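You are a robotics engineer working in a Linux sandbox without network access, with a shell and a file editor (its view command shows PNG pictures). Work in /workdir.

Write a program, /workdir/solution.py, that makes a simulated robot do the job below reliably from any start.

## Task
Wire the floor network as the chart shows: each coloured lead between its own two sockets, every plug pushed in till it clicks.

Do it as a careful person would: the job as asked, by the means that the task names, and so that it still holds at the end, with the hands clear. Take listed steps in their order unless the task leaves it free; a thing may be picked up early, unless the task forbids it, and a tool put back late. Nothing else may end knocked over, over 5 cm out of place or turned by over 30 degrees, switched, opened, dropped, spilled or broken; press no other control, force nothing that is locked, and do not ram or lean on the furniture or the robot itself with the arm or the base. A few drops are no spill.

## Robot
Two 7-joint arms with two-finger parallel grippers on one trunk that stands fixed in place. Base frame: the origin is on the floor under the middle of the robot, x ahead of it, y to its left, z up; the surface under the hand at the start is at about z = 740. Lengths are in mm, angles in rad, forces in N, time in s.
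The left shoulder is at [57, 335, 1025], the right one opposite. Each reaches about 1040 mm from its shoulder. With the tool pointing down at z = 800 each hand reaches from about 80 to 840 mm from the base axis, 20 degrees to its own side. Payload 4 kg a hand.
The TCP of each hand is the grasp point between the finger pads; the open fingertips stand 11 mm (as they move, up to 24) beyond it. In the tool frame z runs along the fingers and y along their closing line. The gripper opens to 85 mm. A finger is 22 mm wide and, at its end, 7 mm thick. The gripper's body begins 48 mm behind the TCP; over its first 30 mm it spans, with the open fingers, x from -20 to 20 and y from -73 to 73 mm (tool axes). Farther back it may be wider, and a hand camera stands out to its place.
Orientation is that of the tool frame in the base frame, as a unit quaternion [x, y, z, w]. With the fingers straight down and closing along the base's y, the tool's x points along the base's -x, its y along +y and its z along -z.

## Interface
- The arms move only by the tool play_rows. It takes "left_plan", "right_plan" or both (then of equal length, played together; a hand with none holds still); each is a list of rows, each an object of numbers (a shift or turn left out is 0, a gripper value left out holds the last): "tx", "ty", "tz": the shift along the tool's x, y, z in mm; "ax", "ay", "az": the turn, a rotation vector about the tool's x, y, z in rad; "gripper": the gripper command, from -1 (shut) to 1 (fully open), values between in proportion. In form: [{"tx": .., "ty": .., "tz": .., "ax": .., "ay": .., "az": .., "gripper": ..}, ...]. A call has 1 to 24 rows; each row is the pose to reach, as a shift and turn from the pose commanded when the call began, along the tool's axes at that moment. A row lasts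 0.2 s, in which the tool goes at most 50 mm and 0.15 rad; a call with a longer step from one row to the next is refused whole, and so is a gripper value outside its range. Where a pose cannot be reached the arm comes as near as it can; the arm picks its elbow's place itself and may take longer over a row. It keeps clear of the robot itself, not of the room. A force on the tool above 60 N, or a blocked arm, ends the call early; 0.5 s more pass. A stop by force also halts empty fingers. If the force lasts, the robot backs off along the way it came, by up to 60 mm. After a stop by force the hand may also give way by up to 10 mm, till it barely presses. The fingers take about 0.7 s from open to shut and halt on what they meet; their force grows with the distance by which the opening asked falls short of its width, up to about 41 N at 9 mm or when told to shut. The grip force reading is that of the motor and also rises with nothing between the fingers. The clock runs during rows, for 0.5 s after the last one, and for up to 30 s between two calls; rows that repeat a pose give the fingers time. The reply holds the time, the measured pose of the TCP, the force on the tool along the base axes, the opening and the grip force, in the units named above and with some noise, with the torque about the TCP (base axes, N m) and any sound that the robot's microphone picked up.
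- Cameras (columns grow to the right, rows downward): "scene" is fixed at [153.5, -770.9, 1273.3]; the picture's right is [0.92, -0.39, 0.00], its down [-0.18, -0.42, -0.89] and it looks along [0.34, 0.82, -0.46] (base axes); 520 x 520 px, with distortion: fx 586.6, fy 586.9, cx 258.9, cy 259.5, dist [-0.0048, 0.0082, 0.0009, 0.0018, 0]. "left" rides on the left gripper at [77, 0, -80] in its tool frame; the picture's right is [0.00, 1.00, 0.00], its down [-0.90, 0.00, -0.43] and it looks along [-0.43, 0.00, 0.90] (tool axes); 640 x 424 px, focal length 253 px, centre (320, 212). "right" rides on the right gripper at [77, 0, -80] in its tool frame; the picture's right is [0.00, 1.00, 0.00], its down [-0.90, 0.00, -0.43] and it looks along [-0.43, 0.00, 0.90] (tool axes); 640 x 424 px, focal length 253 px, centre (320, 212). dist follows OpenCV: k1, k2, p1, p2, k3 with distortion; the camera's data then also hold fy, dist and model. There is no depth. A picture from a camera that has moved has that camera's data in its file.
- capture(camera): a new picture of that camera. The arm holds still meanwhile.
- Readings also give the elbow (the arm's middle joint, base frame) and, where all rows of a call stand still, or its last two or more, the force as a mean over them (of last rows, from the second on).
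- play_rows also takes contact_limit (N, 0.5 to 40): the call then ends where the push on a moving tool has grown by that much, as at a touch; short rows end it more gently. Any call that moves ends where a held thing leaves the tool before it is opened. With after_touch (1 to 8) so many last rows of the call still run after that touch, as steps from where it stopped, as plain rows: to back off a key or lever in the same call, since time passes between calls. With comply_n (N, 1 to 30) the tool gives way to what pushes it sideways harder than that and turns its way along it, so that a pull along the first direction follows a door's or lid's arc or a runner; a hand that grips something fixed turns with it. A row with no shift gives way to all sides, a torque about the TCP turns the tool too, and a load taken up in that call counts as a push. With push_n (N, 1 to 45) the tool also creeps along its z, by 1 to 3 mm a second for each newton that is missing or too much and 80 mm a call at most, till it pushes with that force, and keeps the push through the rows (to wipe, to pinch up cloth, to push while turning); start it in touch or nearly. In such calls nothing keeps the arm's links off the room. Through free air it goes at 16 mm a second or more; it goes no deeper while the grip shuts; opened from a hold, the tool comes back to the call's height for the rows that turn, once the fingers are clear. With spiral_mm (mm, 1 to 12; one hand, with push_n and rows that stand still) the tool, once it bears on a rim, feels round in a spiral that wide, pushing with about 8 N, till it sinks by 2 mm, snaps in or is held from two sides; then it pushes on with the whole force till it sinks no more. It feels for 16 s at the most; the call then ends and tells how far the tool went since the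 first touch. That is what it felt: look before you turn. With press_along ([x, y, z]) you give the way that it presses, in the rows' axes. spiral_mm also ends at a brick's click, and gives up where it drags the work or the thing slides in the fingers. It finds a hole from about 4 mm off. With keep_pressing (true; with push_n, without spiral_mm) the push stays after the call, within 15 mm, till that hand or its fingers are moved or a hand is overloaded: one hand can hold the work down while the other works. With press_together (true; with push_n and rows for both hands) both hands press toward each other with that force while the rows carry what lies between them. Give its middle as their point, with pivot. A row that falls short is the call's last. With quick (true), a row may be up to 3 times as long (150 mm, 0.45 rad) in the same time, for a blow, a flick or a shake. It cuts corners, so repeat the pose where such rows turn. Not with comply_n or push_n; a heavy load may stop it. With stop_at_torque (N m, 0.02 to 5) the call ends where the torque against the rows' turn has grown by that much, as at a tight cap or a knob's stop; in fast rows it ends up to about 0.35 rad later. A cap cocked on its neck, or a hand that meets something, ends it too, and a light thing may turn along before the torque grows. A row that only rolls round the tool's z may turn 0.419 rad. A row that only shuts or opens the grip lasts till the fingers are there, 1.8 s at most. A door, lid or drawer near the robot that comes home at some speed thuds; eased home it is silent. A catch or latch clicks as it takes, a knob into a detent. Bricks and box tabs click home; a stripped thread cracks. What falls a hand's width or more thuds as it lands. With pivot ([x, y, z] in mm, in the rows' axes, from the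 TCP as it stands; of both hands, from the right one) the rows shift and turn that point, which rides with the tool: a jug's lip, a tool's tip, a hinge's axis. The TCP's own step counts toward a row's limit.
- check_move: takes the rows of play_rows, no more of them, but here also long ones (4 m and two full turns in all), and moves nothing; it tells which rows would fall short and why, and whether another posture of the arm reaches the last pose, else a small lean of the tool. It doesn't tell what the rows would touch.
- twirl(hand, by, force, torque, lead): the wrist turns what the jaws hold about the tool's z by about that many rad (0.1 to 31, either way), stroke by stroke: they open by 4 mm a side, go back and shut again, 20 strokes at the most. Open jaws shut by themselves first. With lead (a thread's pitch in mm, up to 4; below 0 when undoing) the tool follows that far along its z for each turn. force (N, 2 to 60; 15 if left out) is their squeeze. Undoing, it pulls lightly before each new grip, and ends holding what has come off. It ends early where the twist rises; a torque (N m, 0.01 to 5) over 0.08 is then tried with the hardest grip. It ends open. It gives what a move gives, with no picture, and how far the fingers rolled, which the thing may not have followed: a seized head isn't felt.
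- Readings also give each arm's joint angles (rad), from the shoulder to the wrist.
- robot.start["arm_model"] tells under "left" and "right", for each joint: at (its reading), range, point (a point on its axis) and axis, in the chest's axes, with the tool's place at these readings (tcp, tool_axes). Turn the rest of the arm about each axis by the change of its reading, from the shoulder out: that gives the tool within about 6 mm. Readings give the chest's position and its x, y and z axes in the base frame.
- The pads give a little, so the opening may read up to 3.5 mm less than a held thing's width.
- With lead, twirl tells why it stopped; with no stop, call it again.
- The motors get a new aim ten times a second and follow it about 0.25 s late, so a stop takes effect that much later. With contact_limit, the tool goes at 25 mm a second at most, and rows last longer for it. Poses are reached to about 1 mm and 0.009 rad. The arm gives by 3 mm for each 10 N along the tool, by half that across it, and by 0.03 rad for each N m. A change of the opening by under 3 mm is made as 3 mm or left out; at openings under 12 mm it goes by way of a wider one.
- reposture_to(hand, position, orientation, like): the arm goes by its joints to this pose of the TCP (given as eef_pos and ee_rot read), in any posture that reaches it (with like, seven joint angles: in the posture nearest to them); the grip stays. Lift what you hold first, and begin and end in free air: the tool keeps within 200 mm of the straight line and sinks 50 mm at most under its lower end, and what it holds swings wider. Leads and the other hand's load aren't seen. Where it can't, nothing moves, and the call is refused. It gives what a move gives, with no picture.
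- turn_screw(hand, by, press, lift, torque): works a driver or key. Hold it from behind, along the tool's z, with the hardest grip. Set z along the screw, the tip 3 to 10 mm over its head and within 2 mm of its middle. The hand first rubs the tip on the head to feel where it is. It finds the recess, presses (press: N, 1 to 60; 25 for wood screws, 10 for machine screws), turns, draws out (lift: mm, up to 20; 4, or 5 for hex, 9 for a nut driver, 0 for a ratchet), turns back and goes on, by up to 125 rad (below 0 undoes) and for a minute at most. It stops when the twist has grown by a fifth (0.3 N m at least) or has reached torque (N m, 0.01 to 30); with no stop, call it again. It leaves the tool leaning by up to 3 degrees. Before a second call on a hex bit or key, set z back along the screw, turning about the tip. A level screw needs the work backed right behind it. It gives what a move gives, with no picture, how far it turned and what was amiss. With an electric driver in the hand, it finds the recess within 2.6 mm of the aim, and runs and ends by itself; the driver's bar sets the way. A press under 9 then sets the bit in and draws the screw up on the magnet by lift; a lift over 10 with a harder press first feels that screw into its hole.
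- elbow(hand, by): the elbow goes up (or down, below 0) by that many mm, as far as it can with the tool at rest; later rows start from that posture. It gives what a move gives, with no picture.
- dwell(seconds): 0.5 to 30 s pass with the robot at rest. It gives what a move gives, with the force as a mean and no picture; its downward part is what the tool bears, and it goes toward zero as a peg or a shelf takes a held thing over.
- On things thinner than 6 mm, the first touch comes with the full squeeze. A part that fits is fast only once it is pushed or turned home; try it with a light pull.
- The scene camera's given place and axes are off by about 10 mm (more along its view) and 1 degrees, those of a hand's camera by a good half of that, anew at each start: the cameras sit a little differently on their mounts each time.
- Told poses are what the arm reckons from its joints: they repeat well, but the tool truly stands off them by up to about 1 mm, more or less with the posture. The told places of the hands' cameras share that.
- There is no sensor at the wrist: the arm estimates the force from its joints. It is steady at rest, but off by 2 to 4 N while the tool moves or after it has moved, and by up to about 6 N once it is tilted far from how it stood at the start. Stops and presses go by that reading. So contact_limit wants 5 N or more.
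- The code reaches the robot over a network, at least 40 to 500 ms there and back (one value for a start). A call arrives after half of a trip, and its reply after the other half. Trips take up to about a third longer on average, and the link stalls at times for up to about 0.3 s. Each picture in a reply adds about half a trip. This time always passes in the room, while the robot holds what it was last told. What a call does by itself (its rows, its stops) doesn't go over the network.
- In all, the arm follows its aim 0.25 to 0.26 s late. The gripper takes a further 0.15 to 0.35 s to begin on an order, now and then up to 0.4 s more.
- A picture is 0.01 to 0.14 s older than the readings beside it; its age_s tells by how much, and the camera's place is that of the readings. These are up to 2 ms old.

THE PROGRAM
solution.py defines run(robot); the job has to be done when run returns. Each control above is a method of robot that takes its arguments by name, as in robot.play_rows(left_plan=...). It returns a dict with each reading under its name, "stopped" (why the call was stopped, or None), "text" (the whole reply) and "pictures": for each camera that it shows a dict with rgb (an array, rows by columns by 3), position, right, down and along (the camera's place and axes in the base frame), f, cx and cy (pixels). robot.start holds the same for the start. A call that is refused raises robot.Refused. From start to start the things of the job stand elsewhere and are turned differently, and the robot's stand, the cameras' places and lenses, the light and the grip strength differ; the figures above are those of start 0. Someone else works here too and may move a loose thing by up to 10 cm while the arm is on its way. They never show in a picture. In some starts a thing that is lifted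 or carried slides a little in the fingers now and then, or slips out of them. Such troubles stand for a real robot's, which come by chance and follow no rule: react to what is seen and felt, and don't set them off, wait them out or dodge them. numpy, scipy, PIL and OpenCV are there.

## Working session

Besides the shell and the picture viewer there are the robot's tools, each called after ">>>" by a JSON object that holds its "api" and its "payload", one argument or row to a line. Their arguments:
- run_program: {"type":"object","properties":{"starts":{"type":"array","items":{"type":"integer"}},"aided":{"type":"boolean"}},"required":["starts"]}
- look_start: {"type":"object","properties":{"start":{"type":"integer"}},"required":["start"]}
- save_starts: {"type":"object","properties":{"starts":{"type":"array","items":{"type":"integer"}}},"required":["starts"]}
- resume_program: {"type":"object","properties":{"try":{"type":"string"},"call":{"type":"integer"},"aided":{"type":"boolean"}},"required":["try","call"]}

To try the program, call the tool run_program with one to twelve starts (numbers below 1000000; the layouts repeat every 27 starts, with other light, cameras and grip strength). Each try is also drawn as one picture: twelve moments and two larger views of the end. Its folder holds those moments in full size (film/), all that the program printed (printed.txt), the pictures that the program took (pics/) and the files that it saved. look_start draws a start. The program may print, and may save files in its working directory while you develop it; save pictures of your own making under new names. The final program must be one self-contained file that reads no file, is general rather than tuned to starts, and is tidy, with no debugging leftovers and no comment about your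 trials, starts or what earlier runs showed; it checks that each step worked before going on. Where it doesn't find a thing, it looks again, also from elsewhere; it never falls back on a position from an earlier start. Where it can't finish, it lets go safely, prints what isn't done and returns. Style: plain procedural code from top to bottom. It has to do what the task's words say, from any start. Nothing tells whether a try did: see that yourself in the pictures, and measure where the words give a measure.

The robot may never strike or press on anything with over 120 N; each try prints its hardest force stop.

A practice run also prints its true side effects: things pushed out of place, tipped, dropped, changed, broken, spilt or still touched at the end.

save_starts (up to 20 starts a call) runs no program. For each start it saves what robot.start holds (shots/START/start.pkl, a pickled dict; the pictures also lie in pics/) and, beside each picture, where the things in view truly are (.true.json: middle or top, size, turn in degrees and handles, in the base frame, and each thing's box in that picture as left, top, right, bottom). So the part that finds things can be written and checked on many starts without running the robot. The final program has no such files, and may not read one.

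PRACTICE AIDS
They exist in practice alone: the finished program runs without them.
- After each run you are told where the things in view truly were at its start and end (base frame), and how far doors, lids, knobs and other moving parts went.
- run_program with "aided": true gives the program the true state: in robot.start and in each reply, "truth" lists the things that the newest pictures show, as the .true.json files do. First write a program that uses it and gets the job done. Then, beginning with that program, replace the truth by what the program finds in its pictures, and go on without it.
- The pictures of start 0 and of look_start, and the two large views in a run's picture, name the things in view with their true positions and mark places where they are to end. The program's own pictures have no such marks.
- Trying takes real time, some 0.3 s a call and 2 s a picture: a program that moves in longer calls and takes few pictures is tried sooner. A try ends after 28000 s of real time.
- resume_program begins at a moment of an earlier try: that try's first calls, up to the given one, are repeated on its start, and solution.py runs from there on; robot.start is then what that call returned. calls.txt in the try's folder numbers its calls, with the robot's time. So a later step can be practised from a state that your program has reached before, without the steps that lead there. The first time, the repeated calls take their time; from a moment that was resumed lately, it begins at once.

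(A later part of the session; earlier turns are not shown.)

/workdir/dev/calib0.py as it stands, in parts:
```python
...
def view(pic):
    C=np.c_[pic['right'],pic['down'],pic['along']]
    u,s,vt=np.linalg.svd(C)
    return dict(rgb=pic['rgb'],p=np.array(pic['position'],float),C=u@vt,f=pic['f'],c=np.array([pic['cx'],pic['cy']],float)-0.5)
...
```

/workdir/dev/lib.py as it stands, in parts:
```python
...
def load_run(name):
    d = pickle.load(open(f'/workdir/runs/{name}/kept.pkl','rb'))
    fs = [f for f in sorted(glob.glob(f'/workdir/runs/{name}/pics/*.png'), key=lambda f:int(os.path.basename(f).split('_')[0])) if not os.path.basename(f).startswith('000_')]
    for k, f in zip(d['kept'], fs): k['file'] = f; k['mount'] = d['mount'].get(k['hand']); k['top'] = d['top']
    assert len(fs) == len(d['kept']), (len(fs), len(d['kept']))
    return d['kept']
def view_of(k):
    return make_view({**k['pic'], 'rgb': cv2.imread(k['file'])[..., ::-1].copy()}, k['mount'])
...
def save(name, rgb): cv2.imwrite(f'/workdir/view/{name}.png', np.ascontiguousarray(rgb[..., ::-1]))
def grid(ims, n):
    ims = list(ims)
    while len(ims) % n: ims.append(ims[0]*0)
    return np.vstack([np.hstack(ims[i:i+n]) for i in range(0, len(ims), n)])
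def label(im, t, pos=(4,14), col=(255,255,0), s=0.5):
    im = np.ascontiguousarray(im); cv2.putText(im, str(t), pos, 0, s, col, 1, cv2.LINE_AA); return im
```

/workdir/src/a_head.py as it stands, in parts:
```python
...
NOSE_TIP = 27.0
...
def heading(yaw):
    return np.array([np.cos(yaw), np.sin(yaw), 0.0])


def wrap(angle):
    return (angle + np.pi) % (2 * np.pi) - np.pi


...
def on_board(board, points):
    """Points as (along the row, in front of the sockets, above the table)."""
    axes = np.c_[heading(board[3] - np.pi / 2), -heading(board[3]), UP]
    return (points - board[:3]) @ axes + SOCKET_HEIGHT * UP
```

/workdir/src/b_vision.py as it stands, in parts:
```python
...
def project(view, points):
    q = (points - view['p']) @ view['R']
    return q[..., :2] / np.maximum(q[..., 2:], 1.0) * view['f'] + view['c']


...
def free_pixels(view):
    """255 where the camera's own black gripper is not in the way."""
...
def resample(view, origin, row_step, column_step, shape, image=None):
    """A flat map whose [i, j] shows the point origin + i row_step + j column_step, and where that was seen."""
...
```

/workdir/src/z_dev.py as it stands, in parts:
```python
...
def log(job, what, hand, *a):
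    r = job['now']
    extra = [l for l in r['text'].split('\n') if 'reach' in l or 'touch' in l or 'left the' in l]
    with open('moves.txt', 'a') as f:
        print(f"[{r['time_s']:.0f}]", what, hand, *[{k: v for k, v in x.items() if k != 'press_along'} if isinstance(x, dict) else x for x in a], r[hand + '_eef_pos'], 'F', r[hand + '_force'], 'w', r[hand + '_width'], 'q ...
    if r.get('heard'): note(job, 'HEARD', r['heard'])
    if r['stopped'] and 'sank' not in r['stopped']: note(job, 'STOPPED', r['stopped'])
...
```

View /workdir/view/g.png

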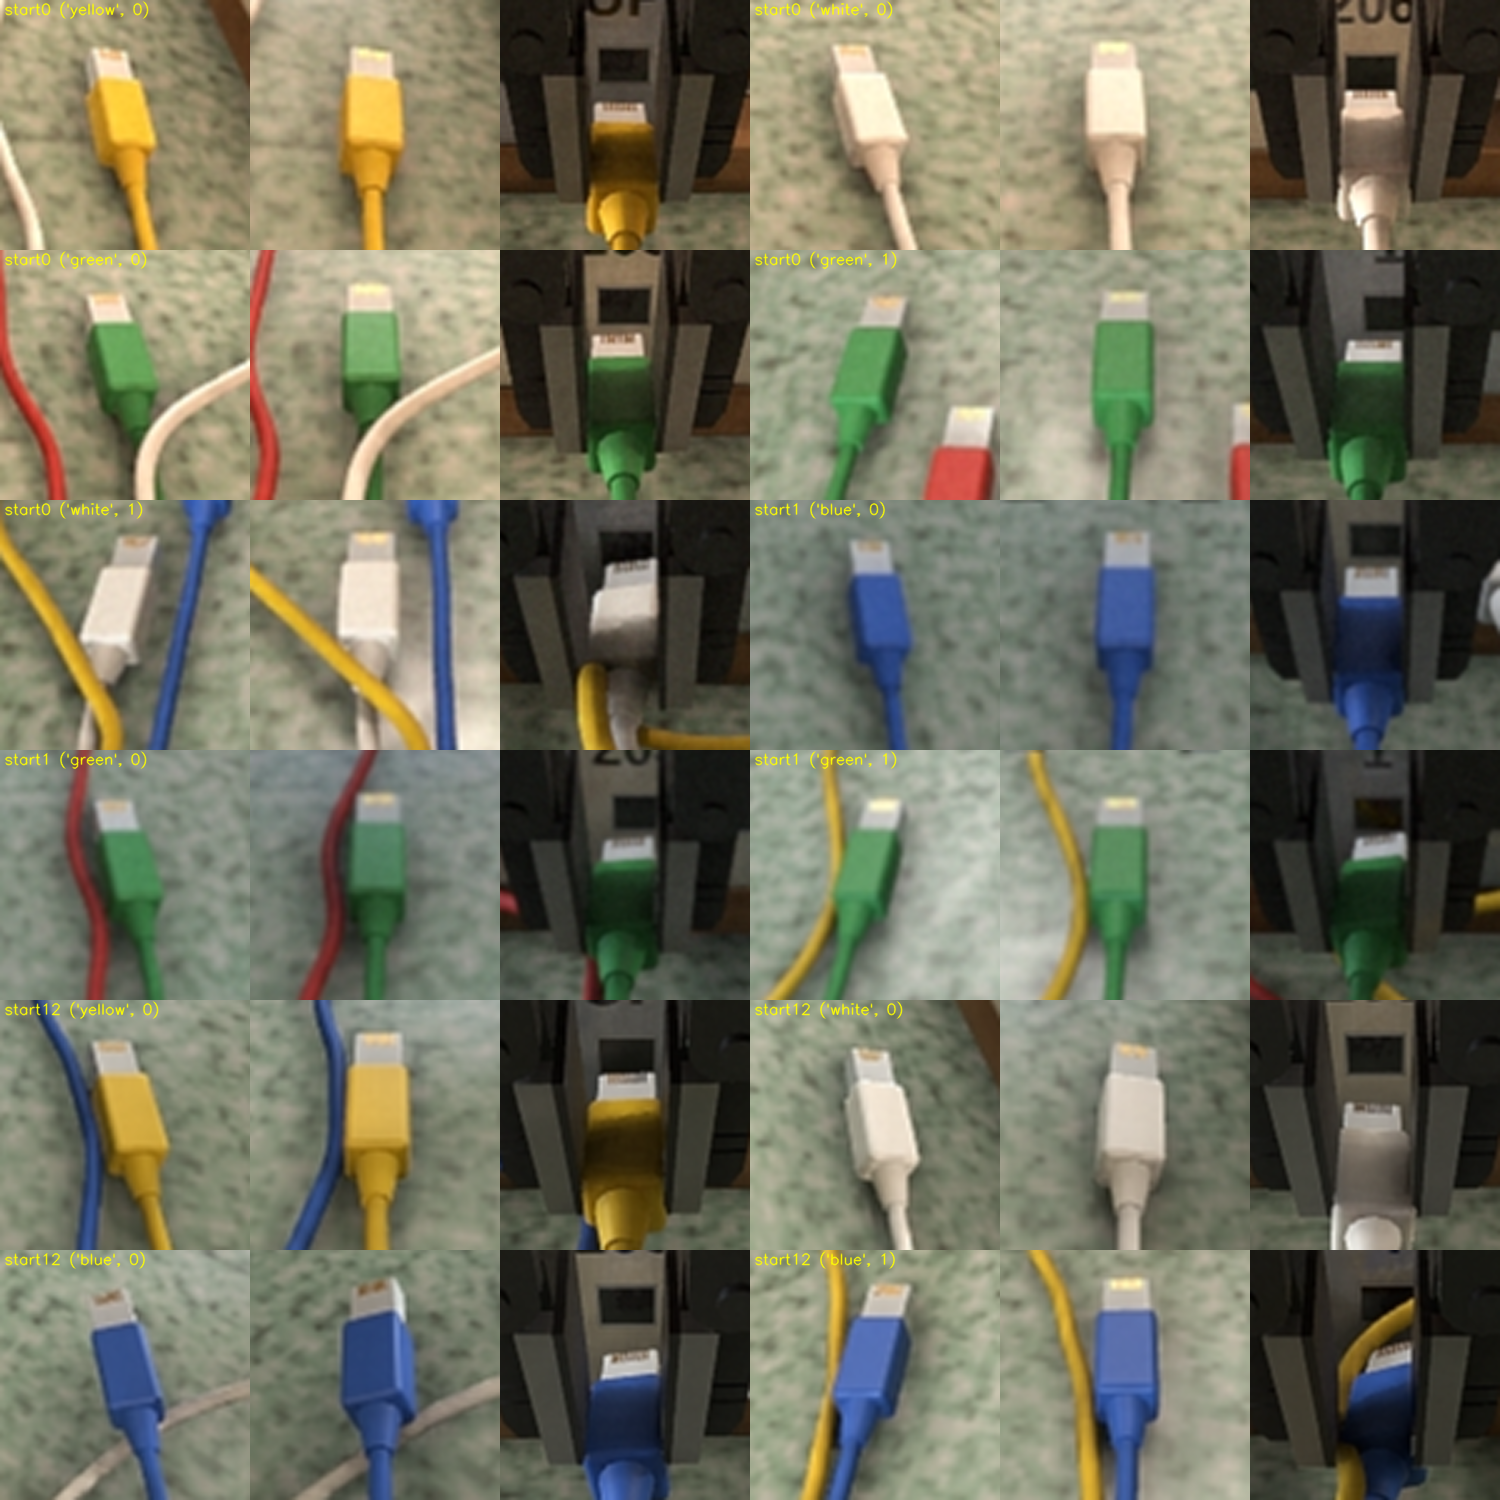

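```bash
cd /workdir && awk -F'[][]' '$2>=205 && $2<=226' runs/010_start5/moves.txt | cut -c1-330; awk -F'[][]' '$2>=205 && $2<=226' runs/010_start5/log.txt | cut -c1-300; grep -h "posture off" runs/010_*/log.txt | awk '{printf "%s ", $4}'; grep -h -E "check|refused" runs/010_*/log.txt | cut -c1-220; awk -F'[][]' '$2>=252 && $2<=256' runs/010_start0/moves.txt | cut -c1-330
```

```text
[205] play left 3 {} [525.6, 316.0, 803.3] F [-3.1, 0.2, 1.0] w 23.2 q [-0.6, 0.8, -1.0, 2.2, 1.8, 0.7, 1.3] None None []
[207] play left 7 {} [397.2, 300.8, 959.4] F [-1.1, -0.1, 1.9] w 23.2 q [-1.0, 0.6, -1.7, 2.1, 0.8, 1.2, 2.0] None None []
[210] play left 7 {} [379.9, 560.9, 1030.3] F [-0.4, -1.8, 2.0] w 23.2 q [-1.6, 0.9, -1.9, 1.7, 0.9, 1.6, 2.7] None None []
[215] play right 12 {} [301.9, -133.2, 883.8] F [3.4, -0.8, -0.5] w 0.0 q [-1.5, -0.7, -2.0, 2.0, -0.4, 1.1, 1.3] None None []
[216] play right 2 {} [301.2, -133.8, 899.7] F [2.1, -0.1, 0.0] w 0.0 q [-1.5, -0.7, -2.0, 1.9, -0.3, 1.1, 1.3] None None []
[217] play right 2 {} [301.9, -132.4, 882.9] F [2.8, 0.9, 2.0] w 0.0 q [-1.5, -0.7, -2.0, 2.0, -0.4, 1.1, 1.3] None None []
[219] play right 2 {} [301.8, -132.0, 900.0] F [2.9, 2.4, -0.5] w 0.0 q [-1.5, -0.7, -2.0, 1.9, -0.3, 1.1, 1.3] None None []
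[223] play right 9 {} [489.8, -229.8, 879.1] F [2.9, 0.6, 0.2] w 0.0 q [-2.9, -0.3, -3.0, 2.4, 0.5, -0.2, 1.8] None None []
[225] play right 2 {} [490.3, -229.1, 899.9] F [3.1, 1.3, -1.2] w 0.0 q [-3.0, -0.3, -3.1, 2.4, 0.7, -0.1, 1.6] None None []
[207] state y 423,112,7@-59/90 | w 240,17,7@-45/90 | b 289,169,7@-67/90 | g 212,227,7@-92/90 | r 174,256,7@-97/90
[207] ===  green HUB 1 [212.31, 227.28, 7.58] {'hand': 'right', 'pitch': 0.35, 'roll': 0.0, 'swivel': np.float64(0.5), 'flipped': False, 'cost': np.float64(0.58)}
[215] posture off 1.79
[215] travel failed
[215] ===  green HUB 1 [212.31, 227.28, 7.58] {'hand': 'right', 'pitch': 0.35, 'roll': 0.0, 'swivel': np.float64(0.5), 'flipped': False, 'cost': np.float64(0.33)}
[217] posture off 1.78
[217] travel failed
[217] ===  white HUB 2 [240.07, 17.07, 7.58] {'hand': 'right', 'pitch': 0.35, 'roll': 0.5, 'swivel': np.float64(0.5), 'flipped': False, 'cost': np.float64(2.03)}
[223] posture off 2.38
[223] travel failed
[223] ===  white HUB 2 [240.07, 17.07, 7.58] {'hand': 'left', 'pitch': 0.5, 'roll': 0.5, 'swivel': np.float64(0.5), 'flipped': False, 'cost': np.float64(2.06)}
0.47 0.24 0.33 0.29 0.53 0.12 0.37 0.04 0.1 0.22 0.65 0.4 0.13 0.03 0.31 0.29 0.54 0.12 0.21 0.25 0.49 0.05 0.58 0.23 0.12 0.36 0.25 0.03 0.75 0.62 0.85 0.2 0.17 0.43 0.2 0.39 0.08 0.36 1.79 1.78 2.38 0.27 0.2 0.35 0.06 [255] play right 19 {} [537.2, 127.2, 797.8] F [0.8, 0.6, -0.3] w 15.2 q [0.5, 1.1, -0.9, 1.3, 1.2, 1.1, 1.6] None None []
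[256] play right 3 {} [547.7, 129.8, 801.6] F [-2.6, -0.2, -1.1] w 15.2 q [0.5, 1.1, -0.9, 1.2, 1.2, 1.1, 1.7] None None []
```

```bash
cd /workdir && cat > src/c_plugs.py <<'EOF'

# ---------------------------------------------------------------- colours

# Each lead's tint against the table top, as log(red / green) and log(blue / green).
TINTS = {'red': (1.0, 0.08), 'green': (-0.51, -0.36), 'blue': (-0.29, 0.68), 'yellow': (0.26, -0.98)}
TABLE = ((-575, -95), (600, 294))
BOXES = (((-310, -75, 0), (300, 1, 69)), ((-330, -85, 0), (350, 4, 19)))


def corners(low, high):
    return np.array(list(itertools.product(*zip(low, high))), float)


def table_pixels(view, board):
    """Where the picture shows the table top or what lies on it, without the boxes and the gripper."""
    rows, columns = view['rgb'].shape[:2]
    pixels = np.stack(np.meshgrid(np.arange(columns), np.arange(rows)), -1)
    eye = on_board(board, view['p'])
    rays = np.dstack([(pixels - view['c']) / view['f'], np.ones((rows, columns))]) @ view['R'].T
    rays = (on_board(board, view['p'] + rays) - eye).astype(np.float32) + 1e-9
    ground = eye[:2] - rays[..., :2] * eye[2] / rays[..., 2:]
    good = (rays[..., 2] < -0.2) & (ground > TABLE[0]).all(-1) & (ground < TABLE[1]).all(-1)
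    for low, high in BOXES:
        a, b = (low - eye).astype(np.float32) / rays, (high - eye).astype(np.float32) / rays
        good &= np.minimum(a, b).max(-1) > np.maximum(a, b).min(-1)
    return good & (free_pixels(view) > 0)


def add_colours(view, board):
    """Give the view a map from 0 to 1 for each lead's colour; the plugs' pale noses count as white."""
    view['table'] = table = table_pixels(view, board)
    rgb = view['rgb']
    usual = np.median(rgb[table] if table.sum() > 500 else rgb.reshape(-1, 3), 0).astype(np.uint8)
    ground = cv2.medianBlur(np.where(table[..., None], rgb, usual), 61).astype(np.float32)
    logs = np.log(cv2.GaussianBlur(rgb.astype(np.float32), (0, 0), 0.6) + 6)
    against = logs - np.log(usual + 6.0).astype(np.float32)
    tint = against[..., [0, 2]] - against[..., 1:2]
    strength = np.linalg.norm(tint, axis=-1)
    for colour, pure in TINTS.items():
        share = tint @ np.float32(pure) / np.float32(np.dot(pure, pure))
        agrees = share * np.float32(np.linalg.norm(pure)) / (strength + 1e-6)
        view[colour] = np.clip((share - 0.2) / 0.45, 0, 1) * np.clip((agrees - 0.8) / 0.1, 0, 1)
    local = logs - np.log(ground + 6)
    pale = local[..., 1] + 0.75 * (local[..., 0] + local[..., 2] - 2 * local[..., 1])
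    view['white'] = np.clip((pale - 0.1) / 0.25, 0, 1) * np.clip((0.45 - strength) / 0.1, 0, 1)
    return view

EOF
cat > dev/t_cls.py <<'EOF'
from lib import *
def cls_img(v):
    out=np.zeros(v['rgb'].shape,np.float32)
    for c,col in dict(red=(255,0,0),green=(0,255,0),blue=(60,60,255),yellow=(255,220,0),white=(255,255,255)).items(): out+=v[c][...,None]*np.float32(col)
    out[~v['table']]=out[~v['table']]*0.35+30
    return np.clip(out,0,255).astype(np.uint8)
if __name__=='__main__':
  ims=[]
  for run,sel in (('010_start0',[8,38]),('010_start1',[22,23]),('010_start12',[9,40]),('010_start5',[25,30])):
    K=load_run(run)
    for i in sel:
        k=K[i]; v=view_of(k); t=time.time(); add_colours(v,K[-1]['board'][k['hand']]); t=time.time()-t
        ims+= [label(v['rgb'][::-1,::-1],f'{run} {k["tag"][:3]} {t:.2f}'),cls_img(v)[::-1,::-1]]
  save('g',cv2.resize(grid(ims,4),None,fx=0.75,fy=0.75,interpolation=cv2.INTER_AREA))
EOF
python dev/t_cls.py
```

```text
(no output)
```

View /workdir/view/g.png

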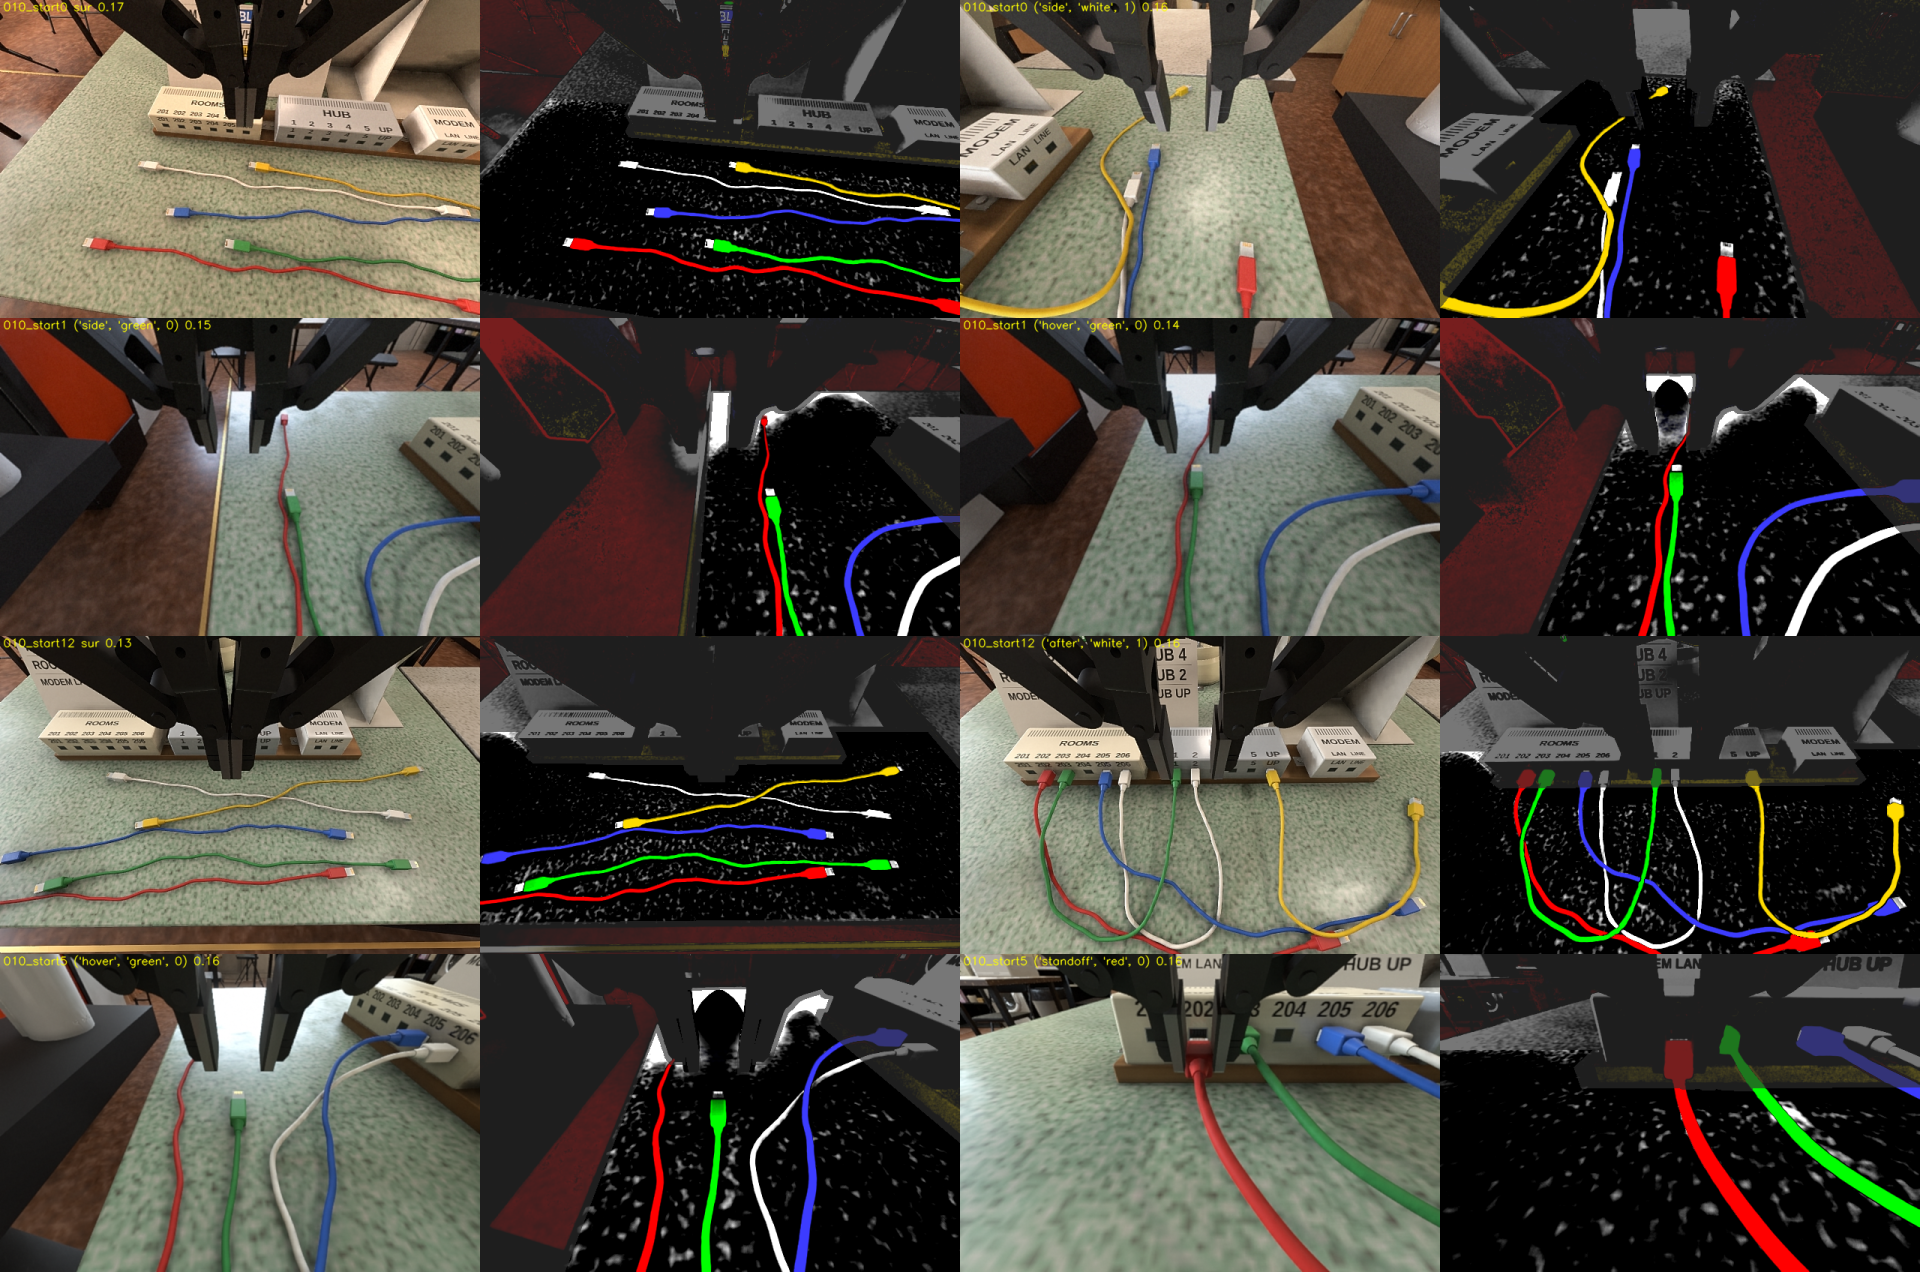

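```bash
cd /workdir && cat > src/c_plugs.py <<'EOF'

# ---------------------------------------------------------------- colours

# Each lead's tint against the table top, as log(red / green) and log(blue / green).
TINTS = {'red': (1.0, 0.08), 'green': (-0.51, -0.36), 'blue': (-0.29, 0.68), 'yellow': (0.26, -0.98)}
TABLE = ((-575, -95), (600, 294))
BOXES = (((-310, -75, 0), (300, 1, 69)), ((-330, -85, 0), (350, 4, 19)))


def corners(low, high):
    return np.array(list(itertools.product(*zip(low, high))), float)


def table_pixels(view, board):
    """Where the picture shows the table top or what lies on it, without the boxes and the gripper."""
    rows, columns = view['rgb'].shape[:2]
    pixels = np.stack(np.meshgrid(np.arange(columns), np.arange(rows)), -1)
    eye = on_board(board, view['p'])
    rays = np.dstack([(pixels - view['c']) / view['f'], np.ones((rows, columns))]) @ view['R'].T
    rays = (on_board(board, view['p'] + rays) - eye).astype(np.float32) + 1e-9
    ground = eye[:2] - rays[..., :2] * eye[2] / rays[..., 2:]
    good = (rays[..., 2] < -0.2) & (ground > TABLE[0]).all(-1) & (ground < TABLE[1]).all(-1)
    for low, high in BOXES:
        a, b = (low - eye).astype(np.float32) / rays, (high - eye).astype(np.float32) / rays
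        good &= np.minimum(a, b).max(-1) > np.maximum(a, b).min(-1)
    return good & (free_pixels(view) > 0)


def add_colours(view, board):
    """Give the view a map from 0 to 1 for each lead's colour; the plugs' pale noses count as white."""
    view['table'] = table = table_pixels(view, board)
    rgb = view['rgb']
    usual = np.median(rgb[table] if table.sum() > 500 else rgb.reshape(-1, 3), 0).astype(np.float32)
    logs = np.log(cv2.GaussianBlur(rgb.astype(np.float32), (0, 0), 0.6) + 6)
    against = logs - np.log(usual + 6)
    tint = against[..., [0, 2]] - against[..., 1:2]
    strength = np.linalg.norm(tint, axis=-1)
    for colour, pure in TINTS.items():
        share = tint @ np.float32(pure) / np.float32(np.dot(pure, pure))
        agrees = share * np.float32(np.linalg.norm(pure)) / (strength + 1e-6)
        view[colour] = np.clip((share - 0.2) / 0.45, 0, 1) * np.clip((agrees - 0.8) / 0.1, 0, 1)
    bare = (table & (strength < 0.3)).astype(np.float32)[..., None]
    nearby = cv2.blur(rgb * bare + 1e-3 * usual, (31, 31)) / (cv2.blur(bare, (31, 31))[..., None] + 1e-3)
    ground = cv2.medianBlur(np.where(bare > 0, rgb, nearby).astype(np.uint8), 61).astype(np.float32)
    local = logs - np.log(ground + 6)
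    pale = local[..., 1] + local[..., 0] + local[..., 2] - 2 * local[..., 1]
    view['white'] = np.clip((pale - 0.15) / 0.25, 0, 1) * np.clip((0.45 - strength) / 0.1, 0, 1)
    return view


# ---------------------------------------------------------------- plugs

def ring(x, radius):
    turn = np.arange(8) * np.pi / 4
    return np.c_[np.full(8, x), radius * np.cos(turn), radius * np.sin(turn)]


BOOT = corners((-13, -6.9, -6.2), (13, 6.9, 6.2))
NOSE = corners((13, -5.8, -4), (NOSE_TIP, 5.8, 4))
TAIL = np.vstack([ring(-13, 4.4), ring(-24, 3.1), ring(-40, 2.3)])
SURROUND = np.vstack([corners((-17, -11, -9), (NOSE_TIP + 4, 11, 9)), ring(-24, 7)])


def plug_axes(plug):
    return Rot.from_euler('ZYX', [plug['yaw'], -plug['tilt'], plug['roll']]).as_matrix()


def silhouette(view, points, pixels, blur):
    """How far each pixel is covered by the convex body with these corners, from 0 to 1."""
    shown = project(view, points)
    hull = shown[cv2.convexHull(shown.astype(np.float32), returnPoints=False)[:, 0]]
    edges = np.roll(hull, -1, 0) - hull
    inward = edges[:, ::-1] * [-1, 1] / (np.linalg.norm(edges, axis=1, keepdims=True) + 1e-9)
    depth = (pixels @ inward.T - (hull * inward).sum(1)).min(1)
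    return 0.5 + 0.5 * np.tanh(depth / blur)


def plug_pixels(view, plug, margin):
    """The pixels round a plug that no other lead, box or finger hides."""
    mask = np.zeros(view['table'].shape, np.uint8)
    shown = project(view, plug['at'] + margin * SURROUND @ plug_axes(plug).T)
    cv2.fillConvexPoly(mask, cv2.convexHull(np.clip(shown, -2000, 2000).round().astype(np.int32)), 1)
    others = sum(view[colour] for colour in TINTS if colour != plug['colour']) > 0.3
    hidden = cv2.dilate(others.astype(np.uint8), np.ones((3, 3))) > 0
    return np.argwhere((mask > 0) & view['table'] & ~hidden)[:, ::-1]


def fit_plug(views, plug):
    """Move the plug's model until its outline fits the colour maps of all views. Adds how well it fits."""
    def posed(x):
        return {**plug, 'at': x[:3], 'yaw': x[3], 'tilt': x[4], 'roll': x[5]}

    def compare(x, shots, blur):
        axes, pairs = plug_axes(posed(x)), []
        for view, pixels, own, pale in shots:
            boot, tail, nose = (silhouette(view, x[:3] + part @ axes.T, pixels, blur) for part in (BOOT, TAIL, NOSE))
            coloured = np.maximum(boot, tail)
            if plug['colour'] == 'white':
                pairs.append((np.maximum(coloured, nose), own))
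            else:
                pairs += [(coloured, own), (0.4 * nose * (1 - boot), 0.4 * pale)]
        return np.concatenate(pairs, axis=1)

    def misfit(x, shots, blur):
        model, seen = compare(x, shots, blur)
        return np.r_[model - seen, (x[2] - height) / 4, x[4] / 0.12, x[5] / 0.2]

    x, height = np.r_[plug['at'], plug['yaw'], plug['tilt'], plug['roll']], plug['at'][2]
    for blur, margin in ((3.0, 1.35), (1.0, 1.0)):
        shots = []
        for view in views:
            pixels = plug_pixels(view, posed(x), margin)
            maps = [cv2.GaussianBlur(view[name], (0, 0), 0.7 * blur) for name in (plug['colour'], 'white')]
            shots.append((view, pixels, *(image[pixels[:, 1], pixels[:, 0]] for image in maps)))
        x = least_squares(misfit, x, args=(shots, blur), x_scale=[1, 1, 1, 0.05, 0.05, 0.1], max_nfev=15, ftol=1e-3).x
    model, seen = compare(x, shots, 1.0)
    return {**posed(x), 'fit': np.minimum(model, seen).sum() / (np.maximum(model, seen).sum() + 10)}


def level_map(views, colour, origin, cell, shape):
    """How much of a colour shows at the points of a level grid in every view that sees them."""
    least, count = np.ones(shape, np.float32), np.zeros(shape, int)
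    for view in views:
        both = np.dstack([view[colour], view['table'].astype(np.float32)])
        flat, seen = resample(view, origin, [cell, 0, 0], [0, cell, 0], shape, both)
        seen &= flat[..., 1] > 0.99
        least = np.where(seen, np.minimum(least, flat[..., 0]), least)
        count += seen
    return least * (count >= min(2, len(views)))


def find_plugs(views, colour, middle, reach, levels):
    """The plugs of a colour within reach of a place, best fit first. Their axes are sought at these levels of z."""
    cell, size = 1.5, int(reach / 0.75)
    origins = [np.array([middle[0] - reach, middle[1] - reach, z]) for z in levels]
    maps = [level_map(views, colour, origin, cell, (size, size)) for origin in origins]
    disc = cv2.getStructuringElement(cv2.MORPH_ELLIPSE, (9, 9)).astype(np.float32)
    thick = np.array([cv2.filter2D(flat, -1, disc / disc.sum()) for flat in maps])
    peak = thick.max(0)
    count, labels = cv2.connectedComponents((peak > 0.62).astype(np.uint8))
    blobs = sorted((labels == k for k in range(1, count)), key=lambda blob: -peak[blob].sum())
    plugs = []
    for blob in blobs[:4]:
        level = np.maximum(thick[:, blob] - 0.6, 0).sum(1).argmax()
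        centre = np.average(np.argwhere(blob), axis=0, weights=np.maximum(thick[level][blob] - 0.6, 1e-3))
        yaw = plug_heading(maps[level], centre, cell)
        at = origins[level] + [*(cell * centre), 0] - (5.0 if colour == 'white' else -1.0) * heading(yaw)
        plugs.append(fit_plug(views, dict(colour=colour, at=at, yaw=yaw, tilt=0.0, roll=0.0)))
    return sorted((plug for plug in plugs if plug['fit'] > 0.55), key=lambda plug: -plug['fit'])


def plug_heading(flat, centre, cell):
    """A plug's blob is long, and its cable leaves it at the back."""
    yaws = np.radians(np.arange(0, 360, 5))

    def mean_along(distances, turn=0.0):
        rows, columns = centre[:, None, None] + np.multiply.outer([np.cos(yaws + turn), np.sin(yaws + turn)], distances / cell)
        return cv2.remap(flat, columns.astype(np.float32), rows.astype(np.float32), cv2.INTER_LINEAR).mean(1)

    near, far = np.arange(8.0, 17), np.arange(24.0, 44)
    length = mean_along(near) + mean_along(-near) - mean_along(near, np.pi / 2) - mean_along(-near, np.pi / 2)
    cable = np.max([mean_along(-far, turn) for turn in np.radians(np.arange(-15, 16, 5))], 0)
    return yaws[(length + 0.5 * mean_along(-far) + cable - mean_along(far)).argmax()]

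EOF
cat > dev/t_find.py <<'EOF'
from lib import *
def tplugs(k):
    return [dict(colour=t['name'].split()[0],at=np.array(t['centre'])-[0,0,0.5],yaw=np.radians(t['yaw']+90),tilt=np.radians(t['tilt']-90)) for t in k['truth'] if 'plug' in t['name']]
if __name__=='__main__':
  for run in sys.argv[1:]:
    K=load_run(run); print(run)
    for i,k in enumerate(K):
        if k['tag'][0]!='hover': continue
        ks=[q for q in K[i-2:i+1] if q['tag'][0] in ('side','ahead','hover') and q['tag'][1:3]==k['tag'][1:3]]
        b=k['board'][k['hand']]; vs=[add_colours(view_of(q),b) for q in ks]; h=k['hand']; c=k['tag'][1]
        p=np.array(k['reading'][h+'_eef_pos']); R=Rot.from_quat(k['reading'][h+'_ee_rot']).as_matrix(); mid=p+98*R[:,2]
        T=min([t for t in tplugs(k) if t['colour']==c],key=lambda t:np.linalg.norm(t['at']-mid))
        t=time.time(); ps=find_plugs(vs,c,mid,110,k['top']+np.arange(6.5,48,4)); t=time.time()-t
        if not ps: print(' ',i,c,'NONE'); continue
        P=ps[0]; e=(P['at']-T['at'])@Rot.from_euler('z',T['yaw']).as_matrix()
        print(f"  {i} {c:6} err {e.round(1)} yaw {np.degrees(wrap(P['yaw']-T['yaw'])):.1f} tilt {np.degrees(P['tilt']):.1f}/{np.degrees(T['tilt']):.0f} roll {np.degrees(P['roll']):.0f} h {P['at'][2]-k['top']:.1f} fit {[round(float(q['fit']),2) for q in ps]} {t:.1f}s")
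EOF
python dev/t_find.py 010_start0 010_start1 010_start5 010_start12
```

```text
010_start0
  11 yellow err [-0.6  0.6  0.3] yaw -2.2 tilt -4.7/0 roll -2 h 6.1 fit [0.9] 0.2s
  16 white  err [-90.2  76.1   1.9] yaw 9.8 tilt -3.2/0 roll 1 h 7.7 fit [0.79, 0.63] 1.0s
  20 blue   err [ 0.3 -0.  -0.1] yaw -1.6 tilt -4.7/0 roll -5 h 5.7 fit [0.91] 0.1s
  24 green  err [ 1.1 -0.   0.2] yaw -3.6 tilt -9.7/0 roll -4 h 6.0 fit [0.87] 0.4s
  28 red    err [ 0.9  0.4 -0.5] yaw -1.8 tilt -5.5/0 roll -4 h 5.3 fit [0.9] 0.1s
  31 red    err [ 0.2  1.2 -0.3] yaw -1.1 tilt -5.3/0 roll -2 h 5.6 fit [0.9] 0.1s
  35 green  err [-2.1  0.   0. ] yaw 1.7 tilt -4.5/0 roll 4 h 5.8 fit [0.9] 0.1s
  39 white  err [-0.   1.9  1.1] yaw -0.7 tilt -6.4/0 roll 16 h 7.0 fit [0.81] 0.2s
  43 red    err [-1.3  0.2 -0.2] yaw 1.3 tilt -3.1/0 roll 7 h 5.6 fit [0.91] 0.2s
  47 blue   err [-1.5  0.4 -0.1] yaw 1.4 tilt -1.7/0 roll 3 h 5.7 fit [0.91] 0.2s
  52 yellow err [ 5.  -0.3  1.5] yaw 176.5 tilt 17.4/-10 roll -0 h 9.3 fit [0.75] 0.4s
010_start1
  11 yellow err [-0.7 -1.  -1.6] yaw -0.9 tilt -7.0/0 roll -1 h 4.6 fit [0.83] 0.3s
  15 white  err [ 4.3 -2.2 -0.7] yaw -3.2 tilt -18.7/0 roll -13 h 5.5 fit [0.71] 0.2s
  19 blue   err [-1.  -0.8  0. ] yaw -1.5 tilt -4.0/0 roll -3 h 6.2 fit [0.92] 0.1s
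  23 green  err [-1.8 -1.1 -0.4] yaw -0.9 tilt -4.7/0 roll -4 h 5.7 fit [0.86] 0.1s
  27 red    err [-1.6 -0.3 -0. ] yaw -0.5 tilt -3.7/0 roll -4 h 6.2 fit [0.91] 0.1s
  32 green  err [-2.5  1.3 -0.3] yaw 1.1 tilt -5.0/0 roll 7 h 5.9 fit [0.89] 0.1s
  37 white  err [-0.7  1.6  1.5] yaw 1.9 tilt -9.3/0 roll 10 h 7.7 fit [0.84] 0.1s
  41 red    err [-1.8 -0.9 -0.5] yaw 1.3 tilt -2.4/0 roll 5 h 5.7 fit [0.89] 0.1s
  45 blue   err [-2.6  0.7  1.8] yaw 1.5 tilt -1.8/1 roll -1 h 8.0 fit [0.93] 0.1s
  50 yellow err [16.5  0.  -3. ] yaw 10.9 tilt -9.7/4 roll -1 h 31.1 fit [0.66, 0.65, 0.65] 1.0s
  53 yellow err [17.8  0.4 -2.5] yaw 16.3 tilt -2.2/0 roll -2 h 27.7 fit [0.69, 0.65, 0.65] 0.8s
010_start5
  11 yellow err [-0.5 -0.5 -2.8] yaw -1.4 tilt -6.9/-2 roll -3 h 4.0 fit [0.79] 0.4s
  16 white  err [ 4.4 -0.9 -0.5] yaw -2.3 tilt -16.6/0 roll -10 h 6.3 fit [0.75] 0.2s
  20 blue   err [-1.6 -0.5 -0.4] yaw -1.6 tilt -4.5/0 roll -5 h 6.4 fit [0.91] 0.2s
  25 green  err [-0.  -0.  -2.2] yaw -2.0 tilt -6.4/0 roll -2 h 4.6 fit [0.84] 0.2s
  29 red    err [ 0.1 -0.8 -2.1] yaw -1.4 tilt -5.3/0 roll -3 h 4.7 fit [0.81] 0.3s
  33 white  err [4.5 3.9 1. ] yaw 7.5 tilt -1.5/0 roll 33 h 7.8 fit [0.83] 0.2s
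  36 red    err [-2.3  0.1 -0.7] yaw 1.0 tilt -2.6/0 roll 6 h 6.1 fit [0.91] 0.1s
  40 blue   err [-2.6  0.2  0. ] yaw 0.5 tilt -0.6/0 roll 8 h 6.9 fit [0.92] 0.2s
  44 yellow err [-1.5  0.2 -1.4] yaw 1.8 tilt -5.0/0 roll 5 h 5.4 fit [0.88] 0.2s
010_start12
  11 yellow err [-1.6 -1.  -1.1] yaw -1.0 tilt -4.4/0 roll -1 h 5.2 fit [0.88] 0.3s
  16 white  err [ 1.  -2.7  2.4] yaw -5.6 tilt -14.1/0 roll -20 h 8.7 fit [0.82] 1.0s
  21 blue   err [-1.9 -1.1  0.3] yaw -0.1 tilt -2.7/2 roll -17 h 20.6 fit [0.9] 0.3s
  26 green  err [-1.4 -0.1 -1.2] yaw -0.8 tilt -3.8/0 roll -5 h 5.1 fit [0.9] 0.2s
  30 red    err [-1.  -0.8 -1.1] yaw -1.5 tilt -5.1/0 roll -4 h 5.2 fit [0.88] 0.1s
  34 green  err [-1.  -0.2  0.2] yaw 0.5 tilt -1.8/0 roll 2 h 6.5 fit [0.91] 0.1s
  38 white  err [ 5.3  0.9 -0. ] yaw -177.1 tilt 15.3/0 roll -17 h 6.3 fit [0.74] 0.3s
  42 red    err [-1.4  0.   0.5] yaw 0.6 tilt -2.4/0 roll 7 h 6.8 fit [0.91] 0.1s
  46 blue   err [-0.4 -0.4 -0.1] yaw 1.0 tilt -1.7/0 roll 6 h 6.2 fit [0.92] 0.1s
  51 yellow err [-1.6  0.8  4.6] yaw -142.3 tilt -9.5/-33 roll -8 h 21.9 fit [0.86] 0.3s
  54 yellow err [0.1 0.9 2.1] yaw -132.2 tilt 0.8/-32 roll -8 h 19.4 fit [0.85] 0.2s
```

```bash
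cd /workdir && cat > dev/t_ovl.py <<'EOF'
from lib import *
from t_find import tplugs
def crop(v,plug,img,w=36,sc=6,draw=True):
    c=project(v,plug['at']).round(); im=cv2.getRectSubPix(np.ascontiguousarray(img),(2*w+1,2*w+1),tuple(map(float,c)))
    im=cv2.resize(im,None,fx=sc,fy=sc,interpolation=cv2.INTER_CUBIC)
    if draw:
      for part in (BOOT,NOSE,TAIL):
        q=(project(v,plug['at']+part@plug_axes(plug).T)-c+w+0.5)*sc-0.5
        cv2.polylines(im,[cv2.convexHull((q*16).astype(np.int32))],True,(255,0,255),1,cv2.LINE_AA,4)
    return im[::-1,::-1]
if __name__=='__main__':
  ims=[]
  for run,i in (('010_start0',20),('010_start1',15),('010_start5',16),('010_start12',38)):
    K=load_run(run); k=K[i]; h=k['hand']; c=k['tag'][1]
    p=np.array(k['reading'][h+'_eef_pos']); T=min([t for t in tplugs(k) if t['colour']==c],key=lambda t:np.linalg.norm(t['at']-p)); T['roll']=0
    for q in K[i-1:i+1]:
        v=add_colours(view_of(q),k['board'][h])
        ims+=[crop(v,T,v['rgb']),crop(v,T,(np.dstack([v[c],v[c],v['white']])*255).astype(np.uint8))]
  save('g',grid(ims,4))
EOF
python dev/t_ovl.py
```

```text
(no output)
```

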